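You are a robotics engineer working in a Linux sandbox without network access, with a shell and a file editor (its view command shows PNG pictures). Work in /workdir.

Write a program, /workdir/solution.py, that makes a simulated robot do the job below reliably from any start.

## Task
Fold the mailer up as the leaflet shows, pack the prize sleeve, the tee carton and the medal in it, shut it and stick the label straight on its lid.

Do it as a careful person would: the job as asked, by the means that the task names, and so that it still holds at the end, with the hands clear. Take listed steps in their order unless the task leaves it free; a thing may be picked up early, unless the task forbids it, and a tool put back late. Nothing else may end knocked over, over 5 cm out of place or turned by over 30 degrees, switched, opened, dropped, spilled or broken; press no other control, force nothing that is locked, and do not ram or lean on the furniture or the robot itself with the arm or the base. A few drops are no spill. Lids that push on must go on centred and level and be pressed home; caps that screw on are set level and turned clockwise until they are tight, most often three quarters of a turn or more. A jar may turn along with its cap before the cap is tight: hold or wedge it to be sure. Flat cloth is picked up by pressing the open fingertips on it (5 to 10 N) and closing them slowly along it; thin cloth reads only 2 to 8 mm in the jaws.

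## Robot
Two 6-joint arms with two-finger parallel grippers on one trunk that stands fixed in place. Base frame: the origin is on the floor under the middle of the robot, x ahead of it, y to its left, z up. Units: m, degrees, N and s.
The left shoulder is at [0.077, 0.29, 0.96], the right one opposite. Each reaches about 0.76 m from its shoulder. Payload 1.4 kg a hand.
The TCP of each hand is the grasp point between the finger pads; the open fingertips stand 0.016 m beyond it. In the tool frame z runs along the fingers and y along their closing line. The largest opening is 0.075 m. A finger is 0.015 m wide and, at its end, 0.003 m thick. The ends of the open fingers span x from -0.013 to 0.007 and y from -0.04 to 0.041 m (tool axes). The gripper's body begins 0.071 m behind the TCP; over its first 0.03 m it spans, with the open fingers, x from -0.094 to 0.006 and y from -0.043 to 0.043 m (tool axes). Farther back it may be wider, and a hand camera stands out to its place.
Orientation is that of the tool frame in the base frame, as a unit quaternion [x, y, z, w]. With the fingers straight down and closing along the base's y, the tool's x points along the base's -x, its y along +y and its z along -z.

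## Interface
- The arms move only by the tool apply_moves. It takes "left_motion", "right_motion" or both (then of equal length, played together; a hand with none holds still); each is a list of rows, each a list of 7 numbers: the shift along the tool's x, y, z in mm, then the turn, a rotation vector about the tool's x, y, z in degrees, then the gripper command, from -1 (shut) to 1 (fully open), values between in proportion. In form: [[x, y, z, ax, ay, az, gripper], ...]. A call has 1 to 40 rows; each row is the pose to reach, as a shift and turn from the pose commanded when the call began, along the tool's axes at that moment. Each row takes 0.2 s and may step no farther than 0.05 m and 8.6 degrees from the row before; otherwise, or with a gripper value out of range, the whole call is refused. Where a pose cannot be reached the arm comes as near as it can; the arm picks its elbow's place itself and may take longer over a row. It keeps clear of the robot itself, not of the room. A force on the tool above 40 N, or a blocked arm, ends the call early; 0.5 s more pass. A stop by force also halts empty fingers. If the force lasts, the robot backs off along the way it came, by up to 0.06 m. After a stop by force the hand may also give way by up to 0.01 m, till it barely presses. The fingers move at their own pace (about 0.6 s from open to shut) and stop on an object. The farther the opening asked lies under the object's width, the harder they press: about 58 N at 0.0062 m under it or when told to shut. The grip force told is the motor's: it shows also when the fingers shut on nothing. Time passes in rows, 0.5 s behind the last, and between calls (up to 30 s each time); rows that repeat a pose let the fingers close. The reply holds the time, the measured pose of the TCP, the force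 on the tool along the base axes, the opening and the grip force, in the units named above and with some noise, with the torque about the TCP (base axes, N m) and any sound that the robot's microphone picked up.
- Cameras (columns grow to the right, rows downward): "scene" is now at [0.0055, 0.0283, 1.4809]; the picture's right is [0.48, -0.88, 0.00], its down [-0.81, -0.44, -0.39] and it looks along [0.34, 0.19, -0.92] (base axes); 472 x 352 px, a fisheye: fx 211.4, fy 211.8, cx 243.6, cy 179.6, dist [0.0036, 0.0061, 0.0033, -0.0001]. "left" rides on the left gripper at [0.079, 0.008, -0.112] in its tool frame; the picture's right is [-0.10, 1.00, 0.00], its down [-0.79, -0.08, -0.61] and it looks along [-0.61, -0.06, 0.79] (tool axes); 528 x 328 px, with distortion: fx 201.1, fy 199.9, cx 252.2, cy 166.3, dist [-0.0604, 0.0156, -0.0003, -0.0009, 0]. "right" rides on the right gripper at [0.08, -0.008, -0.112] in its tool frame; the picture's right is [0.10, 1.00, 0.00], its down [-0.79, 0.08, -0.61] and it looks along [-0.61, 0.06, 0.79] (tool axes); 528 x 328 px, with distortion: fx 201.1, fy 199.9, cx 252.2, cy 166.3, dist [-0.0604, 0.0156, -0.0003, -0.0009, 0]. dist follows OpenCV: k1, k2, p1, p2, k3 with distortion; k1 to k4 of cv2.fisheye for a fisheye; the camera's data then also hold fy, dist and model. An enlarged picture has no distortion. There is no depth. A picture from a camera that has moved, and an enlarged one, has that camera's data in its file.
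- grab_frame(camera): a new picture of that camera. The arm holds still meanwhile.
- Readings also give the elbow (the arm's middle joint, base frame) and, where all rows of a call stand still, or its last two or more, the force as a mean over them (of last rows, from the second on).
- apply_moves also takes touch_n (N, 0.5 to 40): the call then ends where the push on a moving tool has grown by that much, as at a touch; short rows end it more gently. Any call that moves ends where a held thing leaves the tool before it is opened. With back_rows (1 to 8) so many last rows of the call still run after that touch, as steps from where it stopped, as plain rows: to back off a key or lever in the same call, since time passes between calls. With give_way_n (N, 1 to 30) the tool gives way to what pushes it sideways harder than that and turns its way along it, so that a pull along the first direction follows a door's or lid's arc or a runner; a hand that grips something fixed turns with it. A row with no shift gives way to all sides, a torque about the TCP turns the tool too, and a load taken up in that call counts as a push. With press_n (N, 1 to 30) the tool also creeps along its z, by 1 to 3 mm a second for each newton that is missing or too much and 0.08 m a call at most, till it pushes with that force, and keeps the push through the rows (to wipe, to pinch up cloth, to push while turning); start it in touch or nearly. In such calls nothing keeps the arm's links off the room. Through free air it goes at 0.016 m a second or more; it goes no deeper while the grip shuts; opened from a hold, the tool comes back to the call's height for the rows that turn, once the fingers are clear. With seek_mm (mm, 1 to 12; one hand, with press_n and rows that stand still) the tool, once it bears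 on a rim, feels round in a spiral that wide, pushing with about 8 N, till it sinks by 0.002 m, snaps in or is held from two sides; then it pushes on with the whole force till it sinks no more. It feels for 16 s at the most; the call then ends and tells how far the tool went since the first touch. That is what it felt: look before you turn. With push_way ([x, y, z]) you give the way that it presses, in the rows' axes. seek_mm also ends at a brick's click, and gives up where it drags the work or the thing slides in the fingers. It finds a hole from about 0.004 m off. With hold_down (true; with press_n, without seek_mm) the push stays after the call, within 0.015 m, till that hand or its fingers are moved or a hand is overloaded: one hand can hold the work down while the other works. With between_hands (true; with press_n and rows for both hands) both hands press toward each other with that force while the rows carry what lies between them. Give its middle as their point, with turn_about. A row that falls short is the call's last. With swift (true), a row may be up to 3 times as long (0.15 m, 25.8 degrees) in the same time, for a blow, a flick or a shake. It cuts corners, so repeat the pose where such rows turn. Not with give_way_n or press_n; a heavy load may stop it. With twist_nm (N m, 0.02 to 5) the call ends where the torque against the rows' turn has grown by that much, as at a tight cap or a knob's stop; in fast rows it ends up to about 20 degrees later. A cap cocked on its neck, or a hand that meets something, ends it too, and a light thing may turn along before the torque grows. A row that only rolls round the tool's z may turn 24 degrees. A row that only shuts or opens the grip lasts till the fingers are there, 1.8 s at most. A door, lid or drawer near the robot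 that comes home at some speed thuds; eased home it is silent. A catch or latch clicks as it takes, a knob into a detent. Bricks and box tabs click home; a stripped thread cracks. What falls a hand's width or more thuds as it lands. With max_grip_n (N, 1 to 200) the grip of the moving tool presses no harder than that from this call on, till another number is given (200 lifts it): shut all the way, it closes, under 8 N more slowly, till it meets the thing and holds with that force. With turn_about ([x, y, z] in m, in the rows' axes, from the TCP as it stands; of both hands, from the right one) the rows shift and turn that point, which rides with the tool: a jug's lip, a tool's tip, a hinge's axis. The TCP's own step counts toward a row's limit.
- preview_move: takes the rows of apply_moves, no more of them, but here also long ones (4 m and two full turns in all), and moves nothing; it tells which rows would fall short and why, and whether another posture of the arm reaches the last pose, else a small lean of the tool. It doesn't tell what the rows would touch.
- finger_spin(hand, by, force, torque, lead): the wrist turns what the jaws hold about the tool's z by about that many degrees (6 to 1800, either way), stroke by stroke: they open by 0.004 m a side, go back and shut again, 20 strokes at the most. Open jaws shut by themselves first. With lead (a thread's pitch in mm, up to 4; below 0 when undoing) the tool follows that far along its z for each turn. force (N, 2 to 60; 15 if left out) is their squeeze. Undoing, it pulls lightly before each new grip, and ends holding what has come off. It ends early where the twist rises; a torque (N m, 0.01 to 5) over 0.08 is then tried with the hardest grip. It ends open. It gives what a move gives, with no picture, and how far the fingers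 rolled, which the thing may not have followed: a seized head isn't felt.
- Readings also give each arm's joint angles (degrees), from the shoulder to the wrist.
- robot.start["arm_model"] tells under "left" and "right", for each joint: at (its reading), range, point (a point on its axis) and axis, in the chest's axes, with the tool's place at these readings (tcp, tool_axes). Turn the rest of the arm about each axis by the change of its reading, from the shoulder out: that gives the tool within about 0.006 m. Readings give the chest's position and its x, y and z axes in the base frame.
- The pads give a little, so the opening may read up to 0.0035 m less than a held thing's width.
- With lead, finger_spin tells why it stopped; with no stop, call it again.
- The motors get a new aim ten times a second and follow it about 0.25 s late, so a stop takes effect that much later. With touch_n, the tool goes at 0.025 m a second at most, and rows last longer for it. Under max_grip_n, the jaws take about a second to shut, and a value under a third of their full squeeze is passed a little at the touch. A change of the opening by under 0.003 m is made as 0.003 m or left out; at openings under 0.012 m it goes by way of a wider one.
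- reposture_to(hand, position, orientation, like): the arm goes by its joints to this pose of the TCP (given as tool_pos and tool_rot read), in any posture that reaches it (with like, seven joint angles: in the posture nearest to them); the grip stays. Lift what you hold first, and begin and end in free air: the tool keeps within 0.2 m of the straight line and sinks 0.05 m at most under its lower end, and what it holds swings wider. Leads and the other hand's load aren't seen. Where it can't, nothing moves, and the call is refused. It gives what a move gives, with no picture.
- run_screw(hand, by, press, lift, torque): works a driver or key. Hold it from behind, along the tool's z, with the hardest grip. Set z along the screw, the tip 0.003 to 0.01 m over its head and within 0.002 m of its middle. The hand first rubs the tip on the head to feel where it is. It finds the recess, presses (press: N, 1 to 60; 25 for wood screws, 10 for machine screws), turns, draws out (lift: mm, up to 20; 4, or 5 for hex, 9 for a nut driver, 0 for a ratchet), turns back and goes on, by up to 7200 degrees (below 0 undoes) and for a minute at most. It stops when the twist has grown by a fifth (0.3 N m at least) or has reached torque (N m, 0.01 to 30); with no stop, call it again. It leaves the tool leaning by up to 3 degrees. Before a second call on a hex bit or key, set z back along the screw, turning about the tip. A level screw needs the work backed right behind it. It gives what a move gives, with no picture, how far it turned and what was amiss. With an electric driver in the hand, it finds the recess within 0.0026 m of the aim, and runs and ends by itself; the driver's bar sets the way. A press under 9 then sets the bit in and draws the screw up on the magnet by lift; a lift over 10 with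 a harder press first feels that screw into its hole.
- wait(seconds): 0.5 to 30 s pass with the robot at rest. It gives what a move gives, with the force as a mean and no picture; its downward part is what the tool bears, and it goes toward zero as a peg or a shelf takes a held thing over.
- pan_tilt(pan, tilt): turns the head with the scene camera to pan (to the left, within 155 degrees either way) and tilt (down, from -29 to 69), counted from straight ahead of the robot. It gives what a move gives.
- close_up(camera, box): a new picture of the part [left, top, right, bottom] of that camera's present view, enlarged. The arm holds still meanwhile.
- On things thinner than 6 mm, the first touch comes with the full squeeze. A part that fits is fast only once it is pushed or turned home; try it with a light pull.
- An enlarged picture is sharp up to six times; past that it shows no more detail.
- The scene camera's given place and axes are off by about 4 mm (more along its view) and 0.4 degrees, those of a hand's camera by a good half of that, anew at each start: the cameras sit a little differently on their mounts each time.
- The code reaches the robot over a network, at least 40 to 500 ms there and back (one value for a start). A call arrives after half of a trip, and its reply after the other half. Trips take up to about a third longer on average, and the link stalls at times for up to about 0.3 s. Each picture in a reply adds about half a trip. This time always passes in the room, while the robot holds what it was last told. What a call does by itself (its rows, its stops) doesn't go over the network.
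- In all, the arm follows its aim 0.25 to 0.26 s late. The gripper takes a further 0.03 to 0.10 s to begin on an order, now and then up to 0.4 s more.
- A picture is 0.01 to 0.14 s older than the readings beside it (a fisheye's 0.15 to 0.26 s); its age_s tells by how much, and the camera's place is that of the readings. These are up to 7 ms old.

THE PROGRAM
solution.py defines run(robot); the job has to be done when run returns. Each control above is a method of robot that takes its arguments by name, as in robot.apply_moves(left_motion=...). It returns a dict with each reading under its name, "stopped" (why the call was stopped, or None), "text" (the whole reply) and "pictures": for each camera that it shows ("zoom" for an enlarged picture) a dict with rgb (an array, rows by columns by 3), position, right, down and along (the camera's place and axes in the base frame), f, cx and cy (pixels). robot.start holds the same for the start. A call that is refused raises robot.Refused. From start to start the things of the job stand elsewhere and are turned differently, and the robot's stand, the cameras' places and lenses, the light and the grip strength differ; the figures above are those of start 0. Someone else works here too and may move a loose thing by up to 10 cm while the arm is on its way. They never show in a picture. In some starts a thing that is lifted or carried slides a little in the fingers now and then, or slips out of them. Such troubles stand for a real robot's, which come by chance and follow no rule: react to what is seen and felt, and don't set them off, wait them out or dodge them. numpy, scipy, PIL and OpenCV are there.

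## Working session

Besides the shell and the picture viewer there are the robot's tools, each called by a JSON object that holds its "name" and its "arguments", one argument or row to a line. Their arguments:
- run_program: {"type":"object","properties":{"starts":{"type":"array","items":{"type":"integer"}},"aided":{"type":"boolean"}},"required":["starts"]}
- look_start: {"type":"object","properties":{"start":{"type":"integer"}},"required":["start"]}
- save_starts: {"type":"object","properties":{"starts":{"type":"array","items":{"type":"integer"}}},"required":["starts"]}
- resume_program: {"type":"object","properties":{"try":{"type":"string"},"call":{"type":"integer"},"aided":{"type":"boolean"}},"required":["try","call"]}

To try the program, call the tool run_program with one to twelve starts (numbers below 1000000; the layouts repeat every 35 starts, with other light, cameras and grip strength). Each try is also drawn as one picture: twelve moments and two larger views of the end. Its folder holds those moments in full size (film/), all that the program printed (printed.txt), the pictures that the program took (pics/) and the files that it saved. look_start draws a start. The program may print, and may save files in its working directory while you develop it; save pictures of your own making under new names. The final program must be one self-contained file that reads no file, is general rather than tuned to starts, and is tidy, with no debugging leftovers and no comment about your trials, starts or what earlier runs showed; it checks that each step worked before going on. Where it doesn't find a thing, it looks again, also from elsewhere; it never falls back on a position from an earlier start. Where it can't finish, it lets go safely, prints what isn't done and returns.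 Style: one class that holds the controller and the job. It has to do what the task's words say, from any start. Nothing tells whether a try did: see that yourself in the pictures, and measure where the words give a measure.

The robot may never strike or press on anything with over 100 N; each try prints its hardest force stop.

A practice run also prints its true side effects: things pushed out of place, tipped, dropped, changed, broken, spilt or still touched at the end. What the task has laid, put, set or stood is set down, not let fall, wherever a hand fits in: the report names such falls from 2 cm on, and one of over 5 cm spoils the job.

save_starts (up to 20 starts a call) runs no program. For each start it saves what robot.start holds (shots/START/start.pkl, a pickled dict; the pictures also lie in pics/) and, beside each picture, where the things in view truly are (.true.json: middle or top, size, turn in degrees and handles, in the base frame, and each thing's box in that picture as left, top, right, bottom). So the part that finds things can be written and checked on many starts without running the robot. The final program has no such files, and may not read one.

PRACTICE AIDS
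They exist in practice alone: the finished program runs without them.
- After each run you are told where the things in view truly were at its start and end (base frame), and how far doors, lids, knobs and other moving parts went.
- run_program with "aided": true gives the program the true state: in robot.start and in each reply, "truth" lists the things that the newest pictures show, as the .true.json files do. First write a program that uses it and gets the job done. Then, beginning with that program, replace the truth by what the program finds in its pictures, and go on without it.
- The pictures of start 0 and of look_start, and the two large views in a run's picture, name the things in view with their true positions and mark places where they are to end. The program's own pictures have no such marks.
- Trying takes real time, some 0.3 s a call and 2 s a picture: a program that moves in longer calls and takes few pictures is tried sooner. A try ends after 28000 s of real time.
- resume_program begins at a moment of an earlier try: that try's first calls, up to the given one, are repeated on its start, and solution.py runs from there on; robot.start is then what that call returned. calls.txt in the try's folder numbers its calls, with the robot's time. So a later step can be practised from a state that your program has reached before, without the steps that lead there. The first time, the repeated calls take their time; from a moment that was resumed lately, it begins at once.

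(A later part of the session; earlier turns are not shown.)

View /workdir/t.png

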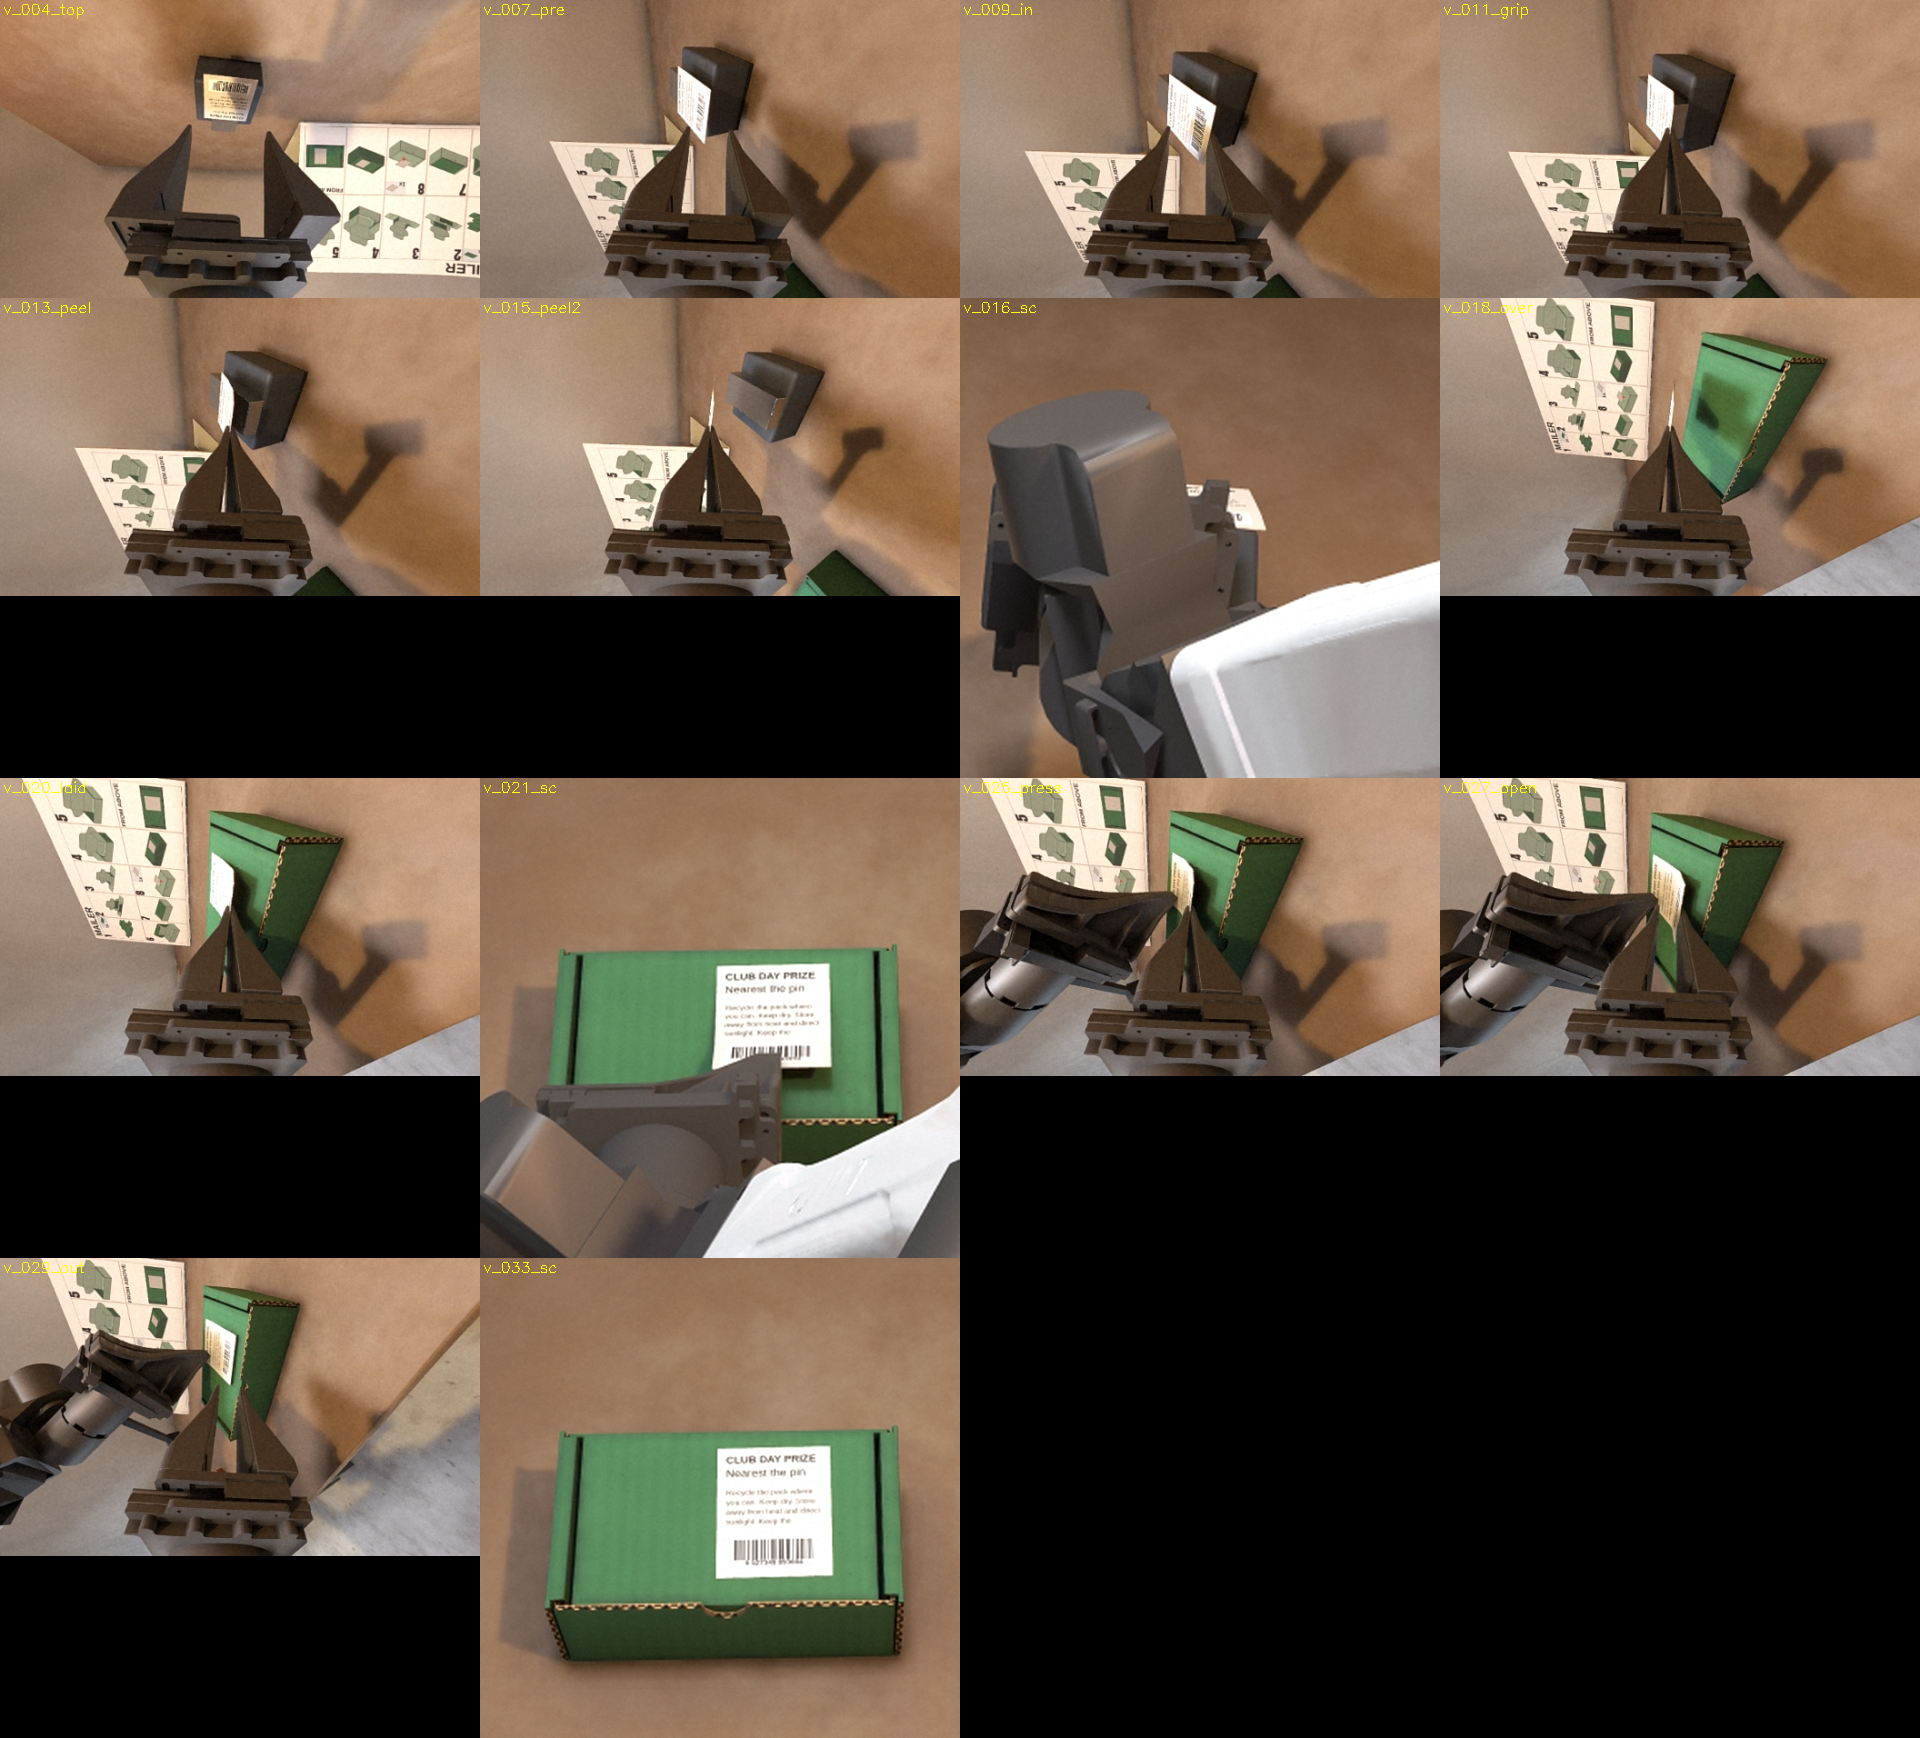

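```bash
cd /workdir; cat dev/pnp.py dev/cam.py dev/fitarm2.py dev/mkcal.py; grep -l "pickle.dump" dev/e*.py; ls runs/007_start14 runs/027_start14 | head -30
```

```text
import sys; sys.path.insert(0,'dev')
from cam import *
exec(open('dev/lib0.py').read()); exec(open('dev/kin2.py').read())
from scipy.optimize import least_squares
HALF=[(10.5,-106),(80,-106),(80,-104),(99.5,-102.5),(124,-88),(124,-55.5),None,(126,-50.3),(140.3,-50.3),(140.3,-46.3),(201,-43.3),(201,-10),None,(201,10),(201,43.3),(140.3,46.3),(140.3,50.3),(126,50.3),None,(124,55.5),(124,88),(99.5,102.5),(88,103.4),None,(90,115),(103,126),(119,148),(119,177),(72,194),(72,200.6),(66.5,200.6),(66.5,228),(64.5,238),(59.5,245),(52,250),(43,251.5),(0,251.5)]
def outline(st=5.):
    P=[];N=[]
    for a,b in zip(HALF,HALF[1:]):
        if a is None or b is None: continue
        a,b=np.array(a),np.array(b); L=np.linalg.norm(b-a)
        if L<8: continue
        t=(b-a)/L; n=max(1,int(round((L-4)/st)))
        for u in (np.arange(n)+.5)/n*(L-4)+2:
            for s in (1,-1): P.append((a+t*u)*[s,1]); N.append(np.array([t[1],-t[0]])*[s,1])
    return np.c_[np.array(P)/1000,np.zeros(len(P))],np.c_[N,np.zeros(len(P))]
OP,ON=outline()
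def green(rgb):
    f=cv2.GaussianBlur(rgb.astype(np.float32),(0,0),0.6); return (f[...,1]-f[...,0])/(f[...,1]+f[...,0]+8)
def samp(im,u): return cv2.remap(im,u[...,0].astype(np.float32),u[...,1].astype(np.float32),cv2.INTER_LINEAR,borderValue=np.nan)
def moved(c,x):
    c=dict(c); R=Rot.from_rotvec(x[:3]).as_matrix()
    for k in('right','down','along'): c[k]=R@c[k]
    c['position']=c['position']+x[3:6]; return c
def edges(c,G,P,N,rng):
    u=proj(c,P); n=proj(c,P+N*1e-3)-u; T=np.cross([0,0,1],N); t=proj(c,P+T*1e-3)-u; t/=np.linalg.norm(t,axis=1,keepdims=True)
    n-=t*(n*t).sum(1,keepdims=True); n/=np.linalg.norm(n,axis=1,keepdims=True)
    o=np.arange(-rng-4,rng+4.01,0.5); S=samp(G,u[:,None]+n[:,None]*o[None,:,None])
    ins=(S[:,:-16]+S[:,2:-14]+S[:,4:-12])/3; out=(S[:,12:-4]+S[:,14:-2]+S[:,16:])/3
    d=S[:,6:-10]-S[:,10:-6]; d=np.where((ins>0.04)&(out<-0.045),d,0); d=np.nan_to_num(d)
    oo=o[8:-8]; k=np.argmax(d*np.exp(-0.5*(oo/(rng))**2),1); i=np.arange(len(P)); ok=(d[i,k]>0.05)&((P-c['position'])@c['along']>0.02)
    w=np.where(np.abs(oo[None]-oo[k][:,None])<=1.6,np.maximum(d-0.4*d[i,k][:,None],0),0); off=(w*oo).sum(1)/(w.sum(1)+1e-9)
    return ok,u+n*off[:,None],n
def pnp(c,P,N):
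    G=green(c['rgb']); x=np.zeros(6)
    best=-1
    for a in np.arange(-8,8.1,1):
      for b in np.arange(-8,8.1,1):
        for r in (-5,-2.5,0,2.5,5):
            y=np.r_[np.radians(a*c['right']+b*c['down']+r*c['along']),0,0,0]; cc=moved(c,y)
            ii=samp(G,proj(cc,P-N*0.006)[None])[0]; oo=samp(G,proj(cc,P+N*0.006)[None])[0]
            sc=((ii>0.04)&(oo<-0.045)).sum()
            if sc>best: best,x=sc,y
    for rng in (10,6,4,3,2,2):
        ok,q,n=edges(moved(c,x),G,P,N,rng)
        f=lambda y:np.r_[((proj(moved(c,y),P[ok])-q[ok])*n[ok]).sum(1),y[3:]/0.03]
        r=least_squares(f,x,loss='cauchy',f_scale=max(0.4,rng/5)); x=r.x
    res=r.fun[:-3]
    return x,ok,q,n,res
if __name__=='__main__':
  np.set_printoptions(precision=2,suppress=True,linewidth=200)
  for s in (12,14,18):
    log,T=pickle.load(open(f'runs/007_start{s}/calib.pkl','rb')); m=T['mailer']; R=rot('z',m['yaw']); O=np.array([*m['centre'][:2],0.7427])
    P=OP@R.T+O; N=ON@R.T; out=[]; ims=[]
    for h,c,r,cmd in log:
        x,ok,q,n,res=pnp(c,P,N); out.append((h,c,r,cmd,x,ok,q,n))
        if h!='scene':
            p=np.array(r[h+'_tool_pos']); Rr=Rot.from_quat(r[h+'_tool_rot']).as_matrix(); dR=Rot.from_rotvec(x[:3]).as_matrix()
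            pt=c['position']+x[3:]+dR@(p-c['position'])
            if s==12: print(h,ok.sum(),f'{np.median(abs(res)):.2f}','rot(tool)',np.degrees(Rr.T@x[:3]),'tcp err',(pt-p)*1000,'lag',(p-cmd[0])*1000)
        else: print(h,ok.sum(),np.median(abs(res)),np.degrees(x[:3]),x[3:]*1000)
        im=c['rgb'][:,:,::-1].copy()
        for u,k in zip(proj(moved(c,x),P),ok):
            if abs(u).max()<1e4: cv2.circle(im,(int(u[0]+.5),int(u[1]+.5)),1,(0,0,255) if k else (255,0,0),-1)
        ims.append(im)
    pickle.dump((out,T),open(f'dev/pnp{s}.pkl','wb'))
    if s==12: cv2.imwrite('t.png',np.vstack([np.hstack(ims[i:i+3]) for i in (1,4,17)]))
import numpy as np, json, cv2
def load(f):
    c=json.load(open(f[:-4]+'.json')); c={k:(np.array(v) if isinstance(v,list) else v) for k,v in c.items()}
    c['rgb']=cv2.imread(f)[:,:,::-1].copy(); return c
def proj(c,P):
    d=np.asarray(P)-c['position']; x,y,z=d@c['right'],d@c['down'],d@c['along']
    if c.get('model')=='fisheye':
        r=np.hypot(x,y)+1e-12; th=np.arctan2(r,z); k=c['dist']; t=th*(1+k[0]*th**2+k[1]*th**4+k[2]*th**6+k[3]*th**8); x,y=t*x/r,t*y/r
    else:
        x,y=x/z,y/z
        if 'dist' in c:
            k=c['dist']; r2=x*x+y*y; f=1+k[0]*r2+k[1]*r2*r2
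            x,y=x*f+2*k[2]*x*y+k[3]*(r2+2*x*x),y*f+k[2]*(r2+2*y*y)+2*k[3]*x*y
    return np.stack([c['cx']+c['f']*x,c['cy']+c.get('fy',c['f'])*y],-1)
def ortho(c,O,ex,ey,xr,yr,res):
    xs=np.arange(xr[0],xr[1],res); ys=np.arange(yr[1],yr[0],-res)
    X,Y=np.meshgrid(xs,ys); P=O+X[...,None]*ex/1000+Y[...,None]*ey/1000
    u=proj(c,P).astype(np.float32)
    return cv2.remap(c['rgb'],u[...,0],u[...,1],cv2.INTER_CUBIC)
def grid(im,xr,yr,res,st=10):
    im=im.copy(); ov=im.copy()
    for x in range(int(np.ceil(xr[0]/st))*st,int(xr[1]),st):
        u=int(round((x-xr[0])/res)); cv2.line(ov,(u,0),(u,im.shape[0]),(255,255,255) if x%50 else (255,0,0),1)
    for y in range(int(np.ceil(yr[0]/st))*st,int(yr[1]),st):
        v=int(round((yr[1]-y)/res)); cv2.line(ov,(0,v),(im.shape[1],v),(255,255,255) if y%50 else (255,0,0),1)
    im=cv2.addWeighted(im,0.75,ov,0.25,0)
    for x in range(int(np.ceil(xr[0]/st))*st,int(xr[1]),st*2): cv2.putText(im,str(x),(int((x-xr[0])/res)-8,12),0,0.38,(255,255,0),1)
    for y in range(int(np.ceil(yr[0]/st))*st,int(yr[1]),st*2): cv2.putText(im,str(y),(0,int((yr[1]-y)/res)+4),0,0.38,(255,255,0),1)
    return im
import sys; sys.path.insert(0,'dev')
from fitarm import *
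def basis(h,q,names):
    p,R,Ps,As=fk(h,q,True); J=np.vstack([np.cross(As,p-Ps).T,As.T]); cols=[];pri=[]
    if 'off' in names:
        cols+=list(J.T); pri+=[np.radians(2)]*6
    if 'sag' in names:
        t=gtorque(h,q)
        for i,sg in zip((1,2,3,4),(.001,.002,.02,.02)): cols.append(J[:,i]*t[i]); pri.append(sg)
    if 'play' in names:
        t=gtorque(h,q)
        for i in (3,4): cols.append(J[:,i]*np.tanh(t[i]/0.05)); pri.append(0.005)
    if 'base' in names:
        for a in np.eye(3): cols.append(np.r_[a,0,0,0]); pri.append(.003)
        for a in np.eye(3)[:2]: cols.append(np.r_[np.cross(a,p-Ps[1]),a]); pri.append(.005)
    if 'len' in names:
        for i in (1,2): d=Ps[i+1]-Ps[i]; cols.append(np.r_[d/np.linalg.norm(d),0,0,0]); pri.append(.002)
    if 'gain' in names:
        for i in range(6): cols.append(J[:,i]*np.radians(q[i]-[30,40,80,50,80,0][i])); pri.append(.01)
    if 'cam' in names:
        cp=p+R@[.08,0,-.112]
        for a in R.T: cols.append(np.r_[a,0,0,0]); pri.append(.003)
        for a in R.T: cols.append(np.r_[np.cross(a,p-cp),a]); pri.append(.005)
    return np.array(cols).T,np.array(pri)
def data(s):
    out,T=pickle.load(open(f'dev/pnp{s}.pkl','rb')); m=T['mailer']; R=rot('z',m['yaw']); O=np.array([*m['centre'][:2],0.7427]); P=OP@R.T+O
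    D={'left':[],'right':[]}
    for h,c,r,cmd,x,ok,q,n in out:
        if h=='scene' or ok.sum()<100: continue
        p=np.array(r[h+'_tool_pos']); dR=Rot.from_rotvec(x[:3]).as_matrix(); pt=c['position']+x[3:]+dR@(p-c['position'])
        f=lambda y:((proj(moved(c,np.r_[y[3:],y[:3]+p-c['position']-Rot.from_rotvec(y[3:]).as_matrix()@(p-c['position'])]),P[ok])-q[ok])*n[ok]).sum(1)
        y=np.r_[pt-p,x[:3]]; f0=f(y); J=np.array([(f(y+e*1e-5)-f0)/1e-5 for e in np.eye(6)]).T
        C=np.linalg.inv(J.T@J)*0.5**2+np.diag([.0003]*3+[.001]*3)**2
        D[h].append((joints(r,h),y,C))
    return D
def fit(h,D,names):
    A=0;b=0
    for q,y,C in D:
        B,pri=basis(h,q,names); W=np.linalg.inv(C); A=A+B.T@W@B; b=b+B.T@W@y
    return np.linalg.solve(A+np.diag(pri**-2.),b)
if __name__=='__main__':
  DD={s:data(s) for s in (12,14,18)}
  for names in (['off','cam'],['off','cam','sag'],['off','cam','sag','base'],['off','cam','sag','base','len'],['off','cam','sag','base','play'],['off','cam','sag','base','gain'],['off','cam','sag','base','gain','play','len']):
    E=[]
    for s in DD:
      for h,D in DD[s].items():
        if len(D)<8: continue
        for i,(q,y,C) in enumerate(D):
            w=fit(h,D[:i]+D[i+1:],names); E.append(y-basis(h,q,names)[0]@w)
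        if len(names)==4: w=fit(h,D,names); print('   ',s,h,np.degrees(w[:6]),(w[6:]*1000).round(1))
    E=np.array(E); print(names,'LOO mm',E[:,:3].std(0)*1000,'deg',np.degrees(E[:,3:].std(0)))
import sys; sys.path.insert(0,'dev')
from fitarm2 import *
names=['off','sag','base','cam']
D=data(12); W={h:fit(h,D[h],names)[:15].tolist() for h in D}
src=open('dev/fitarm.py').read(); a=src.index('def gtorque'); b=src.index("if __name__")
s2=open('dev/fitarm2.py').read(); c=s2.index('def basis'); d=s2.index('def data')
open('dev/cal12.py','w').write(src[a:b]+s2[c:d]+f'WCAL={W!r}\n')
dev/e16.py
dev/e18.py
dev/e3.py
runs/007_start14:
calib.pkl
calls.txt
film.png
printed.txt
solution.py

runs/027_start14:
calls.txt
film.png
lag.pkl
log.txt
printed.txt
solution.py
```

```bash
cd /workdir; ls; ls dev | head -100; wc -l dev/lib0.py dev/kin2.py dev/cal12.py dev/lib1.py dev/lib2.py dev/ks.py dev/model.py dev/pnp.py dev/cam.py dev/fitarm2.py; cat dev/mk; cat dev/lib0.py
```

```text
dev
ov0.png
ov12.png
ov24.png
pics
runs
shots
solution.py
start0
survey.py
t.png
t2.png
bodyfit.py
cal12.py
cam.py
dry.py
e1.py
e10.py
e11.py
e12.py
e13.py
e14.py
e15.py
e16.py
e17.py
e18.py
e19.py
e2.py
e20.py
e21.py
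e22.py
e23.py
e24.py
e25.py
e26.py
e27.py
e28.py
e29.py
e3.py
e30.py
e31.py
e32.py
e33.py
e34.py
e35.py
e36.py
e37.py
e38.py
e39.py
e4.py
e40.py
e41.py
e42.py
e43.py
e43d.py
e44.py
e45.py
e46.py
e5.py
e6.py
e7.py
e8.py
e9.py
fitarm.py
fitarm2.py
fitarm3.py
fitarm4.py
kfit.py
kin.py
kin2.py
ks.py
lagfit.py
lay.py
lay2.py
lg
lib0.py
lib1.py
lib2.py
mk
mkcal.py
model.py
mont.py
o1.py
pnp.py
pnp12.pkl
pnp14.pkl
pnp18.pkl
q1.py
q2.py
t_kin.py
   86 dev/lib0.py
   36 dev/kin2.py
   30 dev/cal12.py
   84 dev/lib1.py
  330 dev/lib2.py
   10 dev/ks.py
   67 dev/model.py
   66 dev/pnp.py
   29 dev/cam.py
   51 dev/fitarm2.py
  789 total
#!/bin/bash
cd /workdir; cat dev/lib0.py dev/kin2.py dev/cal12.py dev/lib1.py dev/lib2.py $(for f in "$@"; do echo dev/$f.py; done) > solution.py
import numpy as np, pickle, cv2
from scipy.spatial.transform import Rotation as Rot

def rot(axis,deg):
    a=np.asarray({'x':(1,0,0),'y':(0,1,0),'z':(0,0,1)}.get(axis,axis) if isinstance(axis,str) else axis,float)
    return Rot.from_rotvec(a/np.linalg.norm(a)*np.radians(deg)).as_matrix()
DOWN=np.diag([-1.,1,-1])

class Bot:
    def __init__(s,robot):
        s.r=robot; s.last=robot.start; s.n=0
        s.cmd={h:s.read(h) for h in('left','right')}
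        s.grip={h:float(np.clip(s.last[h+'_width']/0.075*2-1,-1,1)) for h in('left','right')}
        s.truth={}; s.note(robot.start)
    def note(s,r):
        for t in r.get('truth',[]) or []: s.truth[t['name']]=t
    def read(s,h):
        return np.array(s.last[h+'_tool_pos'],float),Rot.from_quat(s.last[h+'_tool_rot']).as_matrix()
    def call(s,name,**k):
        r=getattr(s.r,name)(**k); s.n+=1
        if 'left_tool_pos' in r: s.last=r
        s.note(r); s.clicks=getattr(s,'clicks',0)+('click' in r['text'])
        for line in r['text'].split('\n'):
            k=line.split(':')[0]
            if name in('apply_moves','wait') and not (k.startswith(('time_s','left_','right_','chest','head pan')) or 'joints allow' in k or k.startswith(('truth','stops so far'))): log('   !',line[:230])
        return r
    def move(s,paths,step=0.03,turn=7.0,hold=0,**k):
        """paths: hand -> list of (p,R,grip) waypoints, equal counts"""
        hands=list(paths); cur={h:(*s.cmd[h],s.grip[h]) for h in hands}; rows={h:[] for h in hands}
        for i in range(len(paths[hands[0]])):
            n=1; tg={}
            for h in hands:
                p,R,g=paths[h][i]; p0,R0,g0=cur[h]
                p=p0 if p is None else np.asarray(p,float); R=R0 if R is None else R; g=g0 if g is None else g
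                tg[h]=(p,R,g)
                n=max(n,int(np.ceil(np.linalg.norm(p-p0)/step-1e-6)),int(np.ceil(np.degrees(Rot.from_matrix(R0.T@R).magnitude())/turn-1e-6)))
            for h in hands:
                p,R,g=tg[h]; p0,R0,g0=cur[h]; rv=Rot.from_matrix(R0.T@R).as_rotvec()
                for j in range(1,n+1):
                    rows[h].append((p0+(p-p0)*j/n,R0@Rot.from_rotvec(rv*j/n).as_matrix(),g0+(g-g0)*j/n))
                cur[h]=tg[h]
        for h in hands: rows[h]+= [rows[h][-1]]*hold
        N=len(rows[hands[0]])
        a=0
        while a<N:
            args={}
            for h in hands:
                p0,R0=s.cmd[h]; p,R,g=rows[h][a]; n=int(max(np.linalg.norm(p-p0)/.045,np.degrees(Rot.from_matrix(R0.T@R).magnitude())/8.45))
                if n:
                    for h2 in hands:
                        p0,R0=s.cmd[h2]; p,R,g=rows[h2][a]; rv=Rot.from_matrix(R0.T@R).as_rotvec()
                        rows[h2][a:a]=[(p0+(p-p0)*j/(n+1),R0@Rot.from_rotvec(rv*j/(n+1)).as_matrix(),g) for j in range(1,n+1)]
                    N+=n
            for h in hands:
                p0,R0=s.cmd[h]
                args[h+'_motion']=[[*map(float,R0.T@(p-p0)*1000),*map(float,np.degrees(Rot.from_matrix(R0.T@R).as_rotvec())),float(g)] for p,R,g in rows[h][a:a+40]]
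            r=s.call('apply_moves',**args,**k)
            for h in hands:
                p,R,g=rows[h][min(a+40,N)-1]; s.cmd[h]=(p,R); s.grip[h]=g
            if r['stopped'] or 'out of reach' in r['text'] or 'short by' in r['text']:
                idle={h:s.cmd[h] for h in s.cmd if h not in hands}
                for h in (s.cmd if r['stopped'] else hands): s.cmd[h]=s.read(h)
                if 'left the tool' not in r['text']: break
                for h,(p,R) in idle.items(): hands.append(h); rows[h]=[(p,R,s.grip[h])]*N
                for h in hands: rows[h]=rows[h]+[rows[h][-1]]
                N+=1; a+=int(r['text'].split('stopped in row ')[1].split()[0])-40
            a+=40
        return r
    def go(s,h,p=None,R=None,g=None,**k): return s.move({h:[(p,R,g)]},**k)
    def pix(s,cam,P):
        d=np.asarray(P)-cam['position']; v=np.array([d@cam['right'],d@cam['down'],d@cam['along']])
        if cam.get('model')=='fisheye':
            r=np.hypot(v[0],v[1]); th=np.arctan2(r,v[2]); k=cam['dist']; t=th*(1+k[0]*th**2+k[1]*th**4+k[2]*th**6+k[3]*th**8)
            return np.array([cam['cx']+cam['f']*t*v[0]/r,cam['cy']+cam['fy']*t*v[1]/r])
        x,y=v[0]/v[2],v[1]/v[2]
        if 'dist' in cam:
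            k=cam['dist']; r2=x*x+y*y; f=1+k[0]*r2+k[1]*r2*r2; x,y=x*f,y*f
        return np.array([cam['cx']+cam['f']*x,cam['cy']+cam.get('fy',cam['f'])*y])
    def frame(s,c):
        r=s.call('grab_frame',camera=c); return r['pictures'][c]
    def zoom(s,c,cam,P,half):
        u=s.pix(cam,P)
        H,W=cam['rgb'].shape[:2]
        u=np.clip(u,half,[W-half,H-half])
        r=s.call('close_up',camera=c,box=[int(u[0]-half),int(u[1]-half),int(u[0]+half),int(u[1]+half)])
        return r['pictures']['zoom']
```

```bash
cd /workdir; cat dev/kin2.py; echo ------; cat dev/cal12.py; echo ------; cat dev/lib1.py
```

```text
QMIN=np.array([-148,-88,2,-88,2,-118.]); QMAX=np.array([173,118,175,88,178,118.])
def chain(h):
    s=1 if h=='left' else -1
    P=np.array([[.06,.3*s,.96],[.08,.3*s,.96],[.08,.3*s,1.224],[.325,.3*s,1.284],[.399,.3*s,1.284],[.399,.3*s,1.284]])
    A=np.array([[0,0,-s],[0,1,0],[0,1,0],[0,1,0],[0,0,s],[-s,0,0.]])
    return P,A,np.array([.5653,.3*s,1.24]),np.array([[0,0,1.],[0,1,0],[-1,0,0]])
Q0=np.array([0,0,90,0,90,0.])
def fk(h,q,full=False):
    P,A,t,T=chain(h); R=np.eye(3); o=np.zeros(3); Ps=[];As=[]
    for i in range(6):
        Ps.append(R@P[i]+o); As.append(R@A[i])
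        Ri=Rot.from_rotvec(A[i]*np.radians(q[i]-Q0[i])).as_matrix()
        o=o+R@(P[i]-Ri@P[i]); R=R@Ri
    if full: return R@t+o,R@T,np.array(Ps),np.array(As)
    return R@t+o,R@T
def ik(h,p,R):
    s=1 if h=='left' else -1
    W=np.asarray(p)-0.044*R[:,0]-0.1663*R[:,2]-[.06,.3*s,.96]
    a=np.arctan2(W[1],W[0]); Rz=rot('z',np.degrees(a)); L=Rz.T@R; z=L[:,2]
    yaw=np.arcsin(np.clip(z[1],-1,1)); pitch=np.arctan2(-z[2],z[0])
    u=np.hypot(W[0],W[1])-0.02-0.074*np.cos(pitch); v=W[2]+0.074*np.sin(pitch)
    l1,l2=0.264,np.hypot(.245,.06); d=np.hypot(u,v); c=(d*d-l1*l1-l2*l2)/(2*l1*l2)
    if abs(c)>1: return None
    e=np.arccos(c); q2=np.arctan2(u,v)-np.arctan2(l2*np.sin(e),l1+l2*np.cos(e)); q4=e+np.arctan2(.06,.245)
    q5=pitch-q2-(q4-np.pi/2)
    M=(rot('y',np.degrees(pitch))@rot('z',np.degrees(yaw))).T@L
    roll=np.arctan2(M[2,1],M[1,1])
    q=np.degrees([-s*a,q2,q4,q5,np.pi/2+s*yaw,-s*roll]); q[3]=(q[3]+180)%360-180
    return q
def margin(h,p,R):
    q=ik(h,p,R)
    if q is None: return -99
    m=np.minimum(q-QMIN,QMAX-q); m[2]=min(m[2],(q[2]-20))
    return m.min()
def joints(r,h):
    q=r[h+'_joint angles']; return np.array([q[0],q[1],*q[3:]])
------
def gtorque(h,q):
    p,R,Ps,As=fk(h,q,True)
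    com=[None,(Ps[1]+Ps[2])/2,(Ps[2]+Ps[3])/2,(Ps[3]+Ps[4])/2,Ps[4]+R[:,2]*0.01,Ps[4]+R[:,2]*0.07]; m=[0,1.2,0.9,0.45,0.4,0.7]
    t=np.zeros(6)
    for i in range(6):
        for j in range(max(i,1),6): t[i]+=As[i]@np.cross(com[j]-Ps[i],[0,0,-9.81*m[j]])
    return t
def basis(h,q,names):
    p,R,Ps,As=fk(h,q,True); J=np.vstack([np.cross(As,p-Ps).T,As.T]); cols=[];pri=[]
    if 'off' in names:
        cols+=list(J.T); pri+=[np.radians(2)]*6
    if 'sag' in names:
        t=gtorque(h,q)
        for i,sg in zip((1,2,3,4),(.001,.002,.02,.02)): cols.append(J[:,i]*t[i]); pri.append(sg)
    if 'play' in names:
        t=gtorque(h,q)
        for i in (3,4): cols.append(J[:,i]*np.tanh(t[i]/0.05)); pri.append(0.005)
    if 'base' in names:
        for a in np.eye(3): cols.append(np.r_[a,0,0,0]); pri.append(.003)
        for a in np.eye(3)[:2]: cols.append(np.r_[np.cross(a,p-Ps[1]),a]); pri.append(.005)
    if 'len' in names:
        for i in (1,2): d=Ps[i+1]-Ps[i]; cols.append(np.r_[d/np.linalg.norm(d),0,0,0]); pri.append(.002)
    if 'gain' in names:
        for i in range(6): cols.append(J[:,i]*np.radians(q[i]-[30,40,80,50,80,0][i])); pri.append(.01)
    if 'cam' in names:
        cp=p+R@[.08,0,-.112]
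        for a in R.T: cols.append(np.r_[a,0,0,0]); pri.append(.003)
        for a in R.T: cols.append(np.r_[np.cross(a,p-cp),a]); pri.append(.005)
    return np.array(cols).T,np.array(pri)
WCAL={'left': [0.01134133806787936, 0.01076245052563916, -0.007935061008142813, -0.021468285724781266, 0.012410802683368872, 0.01908278670516701, -5.351554908353691e-05, 0.0024117804218543202, 0.0004128598138133607, 0.010737683652652577, -0.0017182363103674279, 0.0032809403456624305, -0.0020916734212379317, -0.006200102409983441, -0.0065969335388803545], 'right': [-0.02225533236565147, -0.01318823912588013, -0.002605963891810048, 0.002102257757205479, -0.04693547569382868, -0.020698257731085447, 0.0013330909927283894, 0.002397015615513514, 0.011599141194399247, 0.020345425849677523, -0.002979156575106571, 0.0013310076505784981, -0.0037887923631813574, -0.0014137366113667962, -0.020006121204754767]}
------
np.set_printoptions(precision=1,suppress=True,linewidth=200)
LOG=open('log.txt','w')
def log(*a): print(*a,file=LOG,flush=True)
SHORT={'front wall':'F','back wall':'B','lid':'L','tuck flap':'T'}
for sd in('left','right'):
    for k,v in {'outer wall':'o','wall top':'t','inner wall':'i','front ear':'fe','back ear':'be','lid wing':'w'}.items(): SHORT[sd+' '+k]=sd[0].upper()+v
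class Dev(Bot):
    def __init__(s,robot):
        super().__init__(robot); s.cam=None
        s.O=np.array([.384,.056,.74]); s.M=rot('z',-91); s.box()
    def box(s):
        m=s.truth.get('mailer')
        if m: s.O=np.array([*m['centre'][:2],.74]); s.M=rot('z',m['yaw'])
    def err(s,h,q): return basis(h,q,['off','sag','base'])[0]@np.array(WCAL[h])
    def toread(s,h,p,R):
        p2,R2=p,R
        for _ in range(2):
            q=ik(h,p2,R2)
            if q is None: log('NO IK',h,p*1000); return p2,R2
            e=s.err(h,q); p2=p-e[:3]; R2=Rot.from_rotvec(-e[3:]).as_matrix()@R
        if margin(h,p2,R2)<1: log('LIMIT',h,ik(h,p2,R2))
        return p2,R2
    def true(s,h):
        p,R=s.read(h); e=s.err(h,joints(s.last,h)); return p+e[:3],Rot.from_rotvec(e[3:]).as_matrix()@R
    def W(s,v): return s.O+s.M@np.array(v,float)/1000
    def mv(s,paths,**k):
        """waypoints (point in mailer mm, R in mailer frame, opening mm, tool point mm)"""
        P={}
        for h,l in paths.items():
            P[h]=[]
            for v,R,w,tp in l:
                R=s.M@R; p=s.W(v)-R@np.array(tp)/1000
                P[h].append((*s.toread(h,p,R),None if w is None else w/37.5-1))
        r=s.move(P,**k)
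        return r
    def tip(s,h,tp):
        p,R=s.true(h); return s.M.T@(p+R@np.array(tp)/1000-s.O)*1000
    def rep(s,tag,h,tp):
        r=s.last; log(f'[{s.n}] {tag}',h,'tip',s.tip(h,tp),'F',s.M.T@np.array(r.get(h+'_mean force',r[h+'_ft_force'])),'w',round(r[h+'_width']*1000,1),'lag',s.M.T@(s.read(h)[0]-s.cmd[h][0])*1000)
    def see(s,tag,v=(0,0,0),half=40,cam='scene'):
        if cam=='scene':
            if s.cam is None: s.cam=s.frame('scene')
            c=s.zoom('scene',s.cam,s.W(v),half)
        else: c=s.frame(cam)
        T={t['name']:t for t in s.last.get('truth',[])}
        cv2.imwrite(f'v_{s.n:03d}_{tag}.png',c['rgb'][:,:,::-1])
        m=T.get('mailer'); 
        log(f'[{s.n}] see {tag}',None if m is None else (s.M.T@(np.array(m['centre'])-s.O)*1000,m['yaw'],m['tilt']),' '.join(f"{SHORT[n[7:]]}={t['now']:.0f}" for n,t in T.items() if n[7:] in SHORT))
def tool(z,x):
    z=np.array(z,float); z/=np.linalg.norm(z); x=np.array(x,float); x-=z*(x@z); x/=np.linalg.norm(x); return np.c_[x,np.cross(z,x),z]
def sd(a): return np.sin(np.radians(a))
def cd(a): return np.cos(np.radians(a))
TIP=(0,0,16)
def holddown(b,h,v,R,f=20):
    b.mv({h:[((v[0],v[1],120),R,0,TIP),((v[0],v[1],12),R,0,TIP)]},hold=2)
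    b.mv({h:[((v[0],v[1],0),R,0,TIP)]},hold=1,step=0.005)
    r=b.call('apply_moves',**{h+'_motion':[[0,0,0,0,0,0,-1]]*8},press_n=f,push_way=list(map(float,b.cmd[h][1].T@[0,0,-1])),hold_down=True); b.rep('press',h,TIP)
UP=np.array([0,0,1.])
def pinch(b,h,E,out,cam,steps,name,xz=0,f=16,cl=12,dz=-36,want=0.5,lev=-2.3):
    E=np.array([*E,0.]); out=np.array([*out,0.]); cam=np.array([*cam,0.])
    Rf=lambda a: tool(out*sd(a)-UP*cd(a),cam)@rot('y',xz)
    sg=1 if Rf(0)[:,1]@out>0 else -1
    A=lambda w:(0,-sg*w/2,16); B=lambda w:(0,sg*w/2,16)
    b.mv({h:[(E+UP*70,Rf(lev),75,B(75)),(E+UP*15,Rf(lev),75,B(75))]},hold=1)
    a0=E-out*75
    b.mv({h:[(a0+UP*dz,Rf(lev),75,A(75))]},hold=2,step=0.012,turn=1,max_grip_n=200)
    for it in range(5):
        r=b.last; F=(b.M.T@np.array(r[h+'_ft_force']))[2]; t=b.M.T@np.array(r[h+'_wrist_torque']); share=0.5-np.cross(out,UP)@t/(0.075*F)
        if abs(share-want)<0.2: break
        lev+=np.clip((want-share)*1.7,-1.5,1.5)
        b.mv({h:[(a0+UP*dz,Rf(lev),75,A(75))]},hold=2,turn=1)
    w=75-cl; a0=a0+out*(75-w)/2; z0=b.tip(h,A(75))[2]
    b.mv({h:[(a0+UP*dz,Rf(lev),w,A(w))]},hold=1,step=0.002)
    line=f'xz {xz} f {f} cl {cl} lev {lev:.1f} F {F:.0f} share {share:.2f} zA {z0:.1f}|'
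    b.grip[h]=-1; b.call('apply_moves',**{h+'_motion':[[0,0,0,0,0,0,-1]]},max_grip_n=f)
    d0=b.tip(h,B(w))[2]-b.tip(h,A(w))[2]
    for a in steps:
        if a: b.mv({h:[(a0+UP*dz,Rf(lev+a),0,A(w))]},turn=2)
        c=b.frame(h); T={t['name']:t for t in b.last['truth']}; wn=b.last[h+'_width']*1000; cv2.imwrite(f'v_{b.n:03d}_p{a}.png',c['rgb'][:,:,::-1])
        line+=f" a{a} {b.tip(h,B(wn))[2]-b.tip(h,A(wn))[2]-d0:.1f}/{[T.get('mailer '+n,{}).get('now') for n in name]} w{wn:.1f} g{b.last[h+'_finger_force']:.0f} F{b.last[h+'_ft_force'][2]:.0f};"
        if wn<40: break
    log(line)
    b.mv({h:[(a0+UP*dz,Rf(lev+a),75,A(75))]},hold=1)
    b.mv({h:[(a0+UP*30-out*25,Rf(a),75,A(75)),(a0+UP*110-out*40,Rf(a/2),75,A(75))]},hold=1); b.see('off',cam=h); b.box()
```

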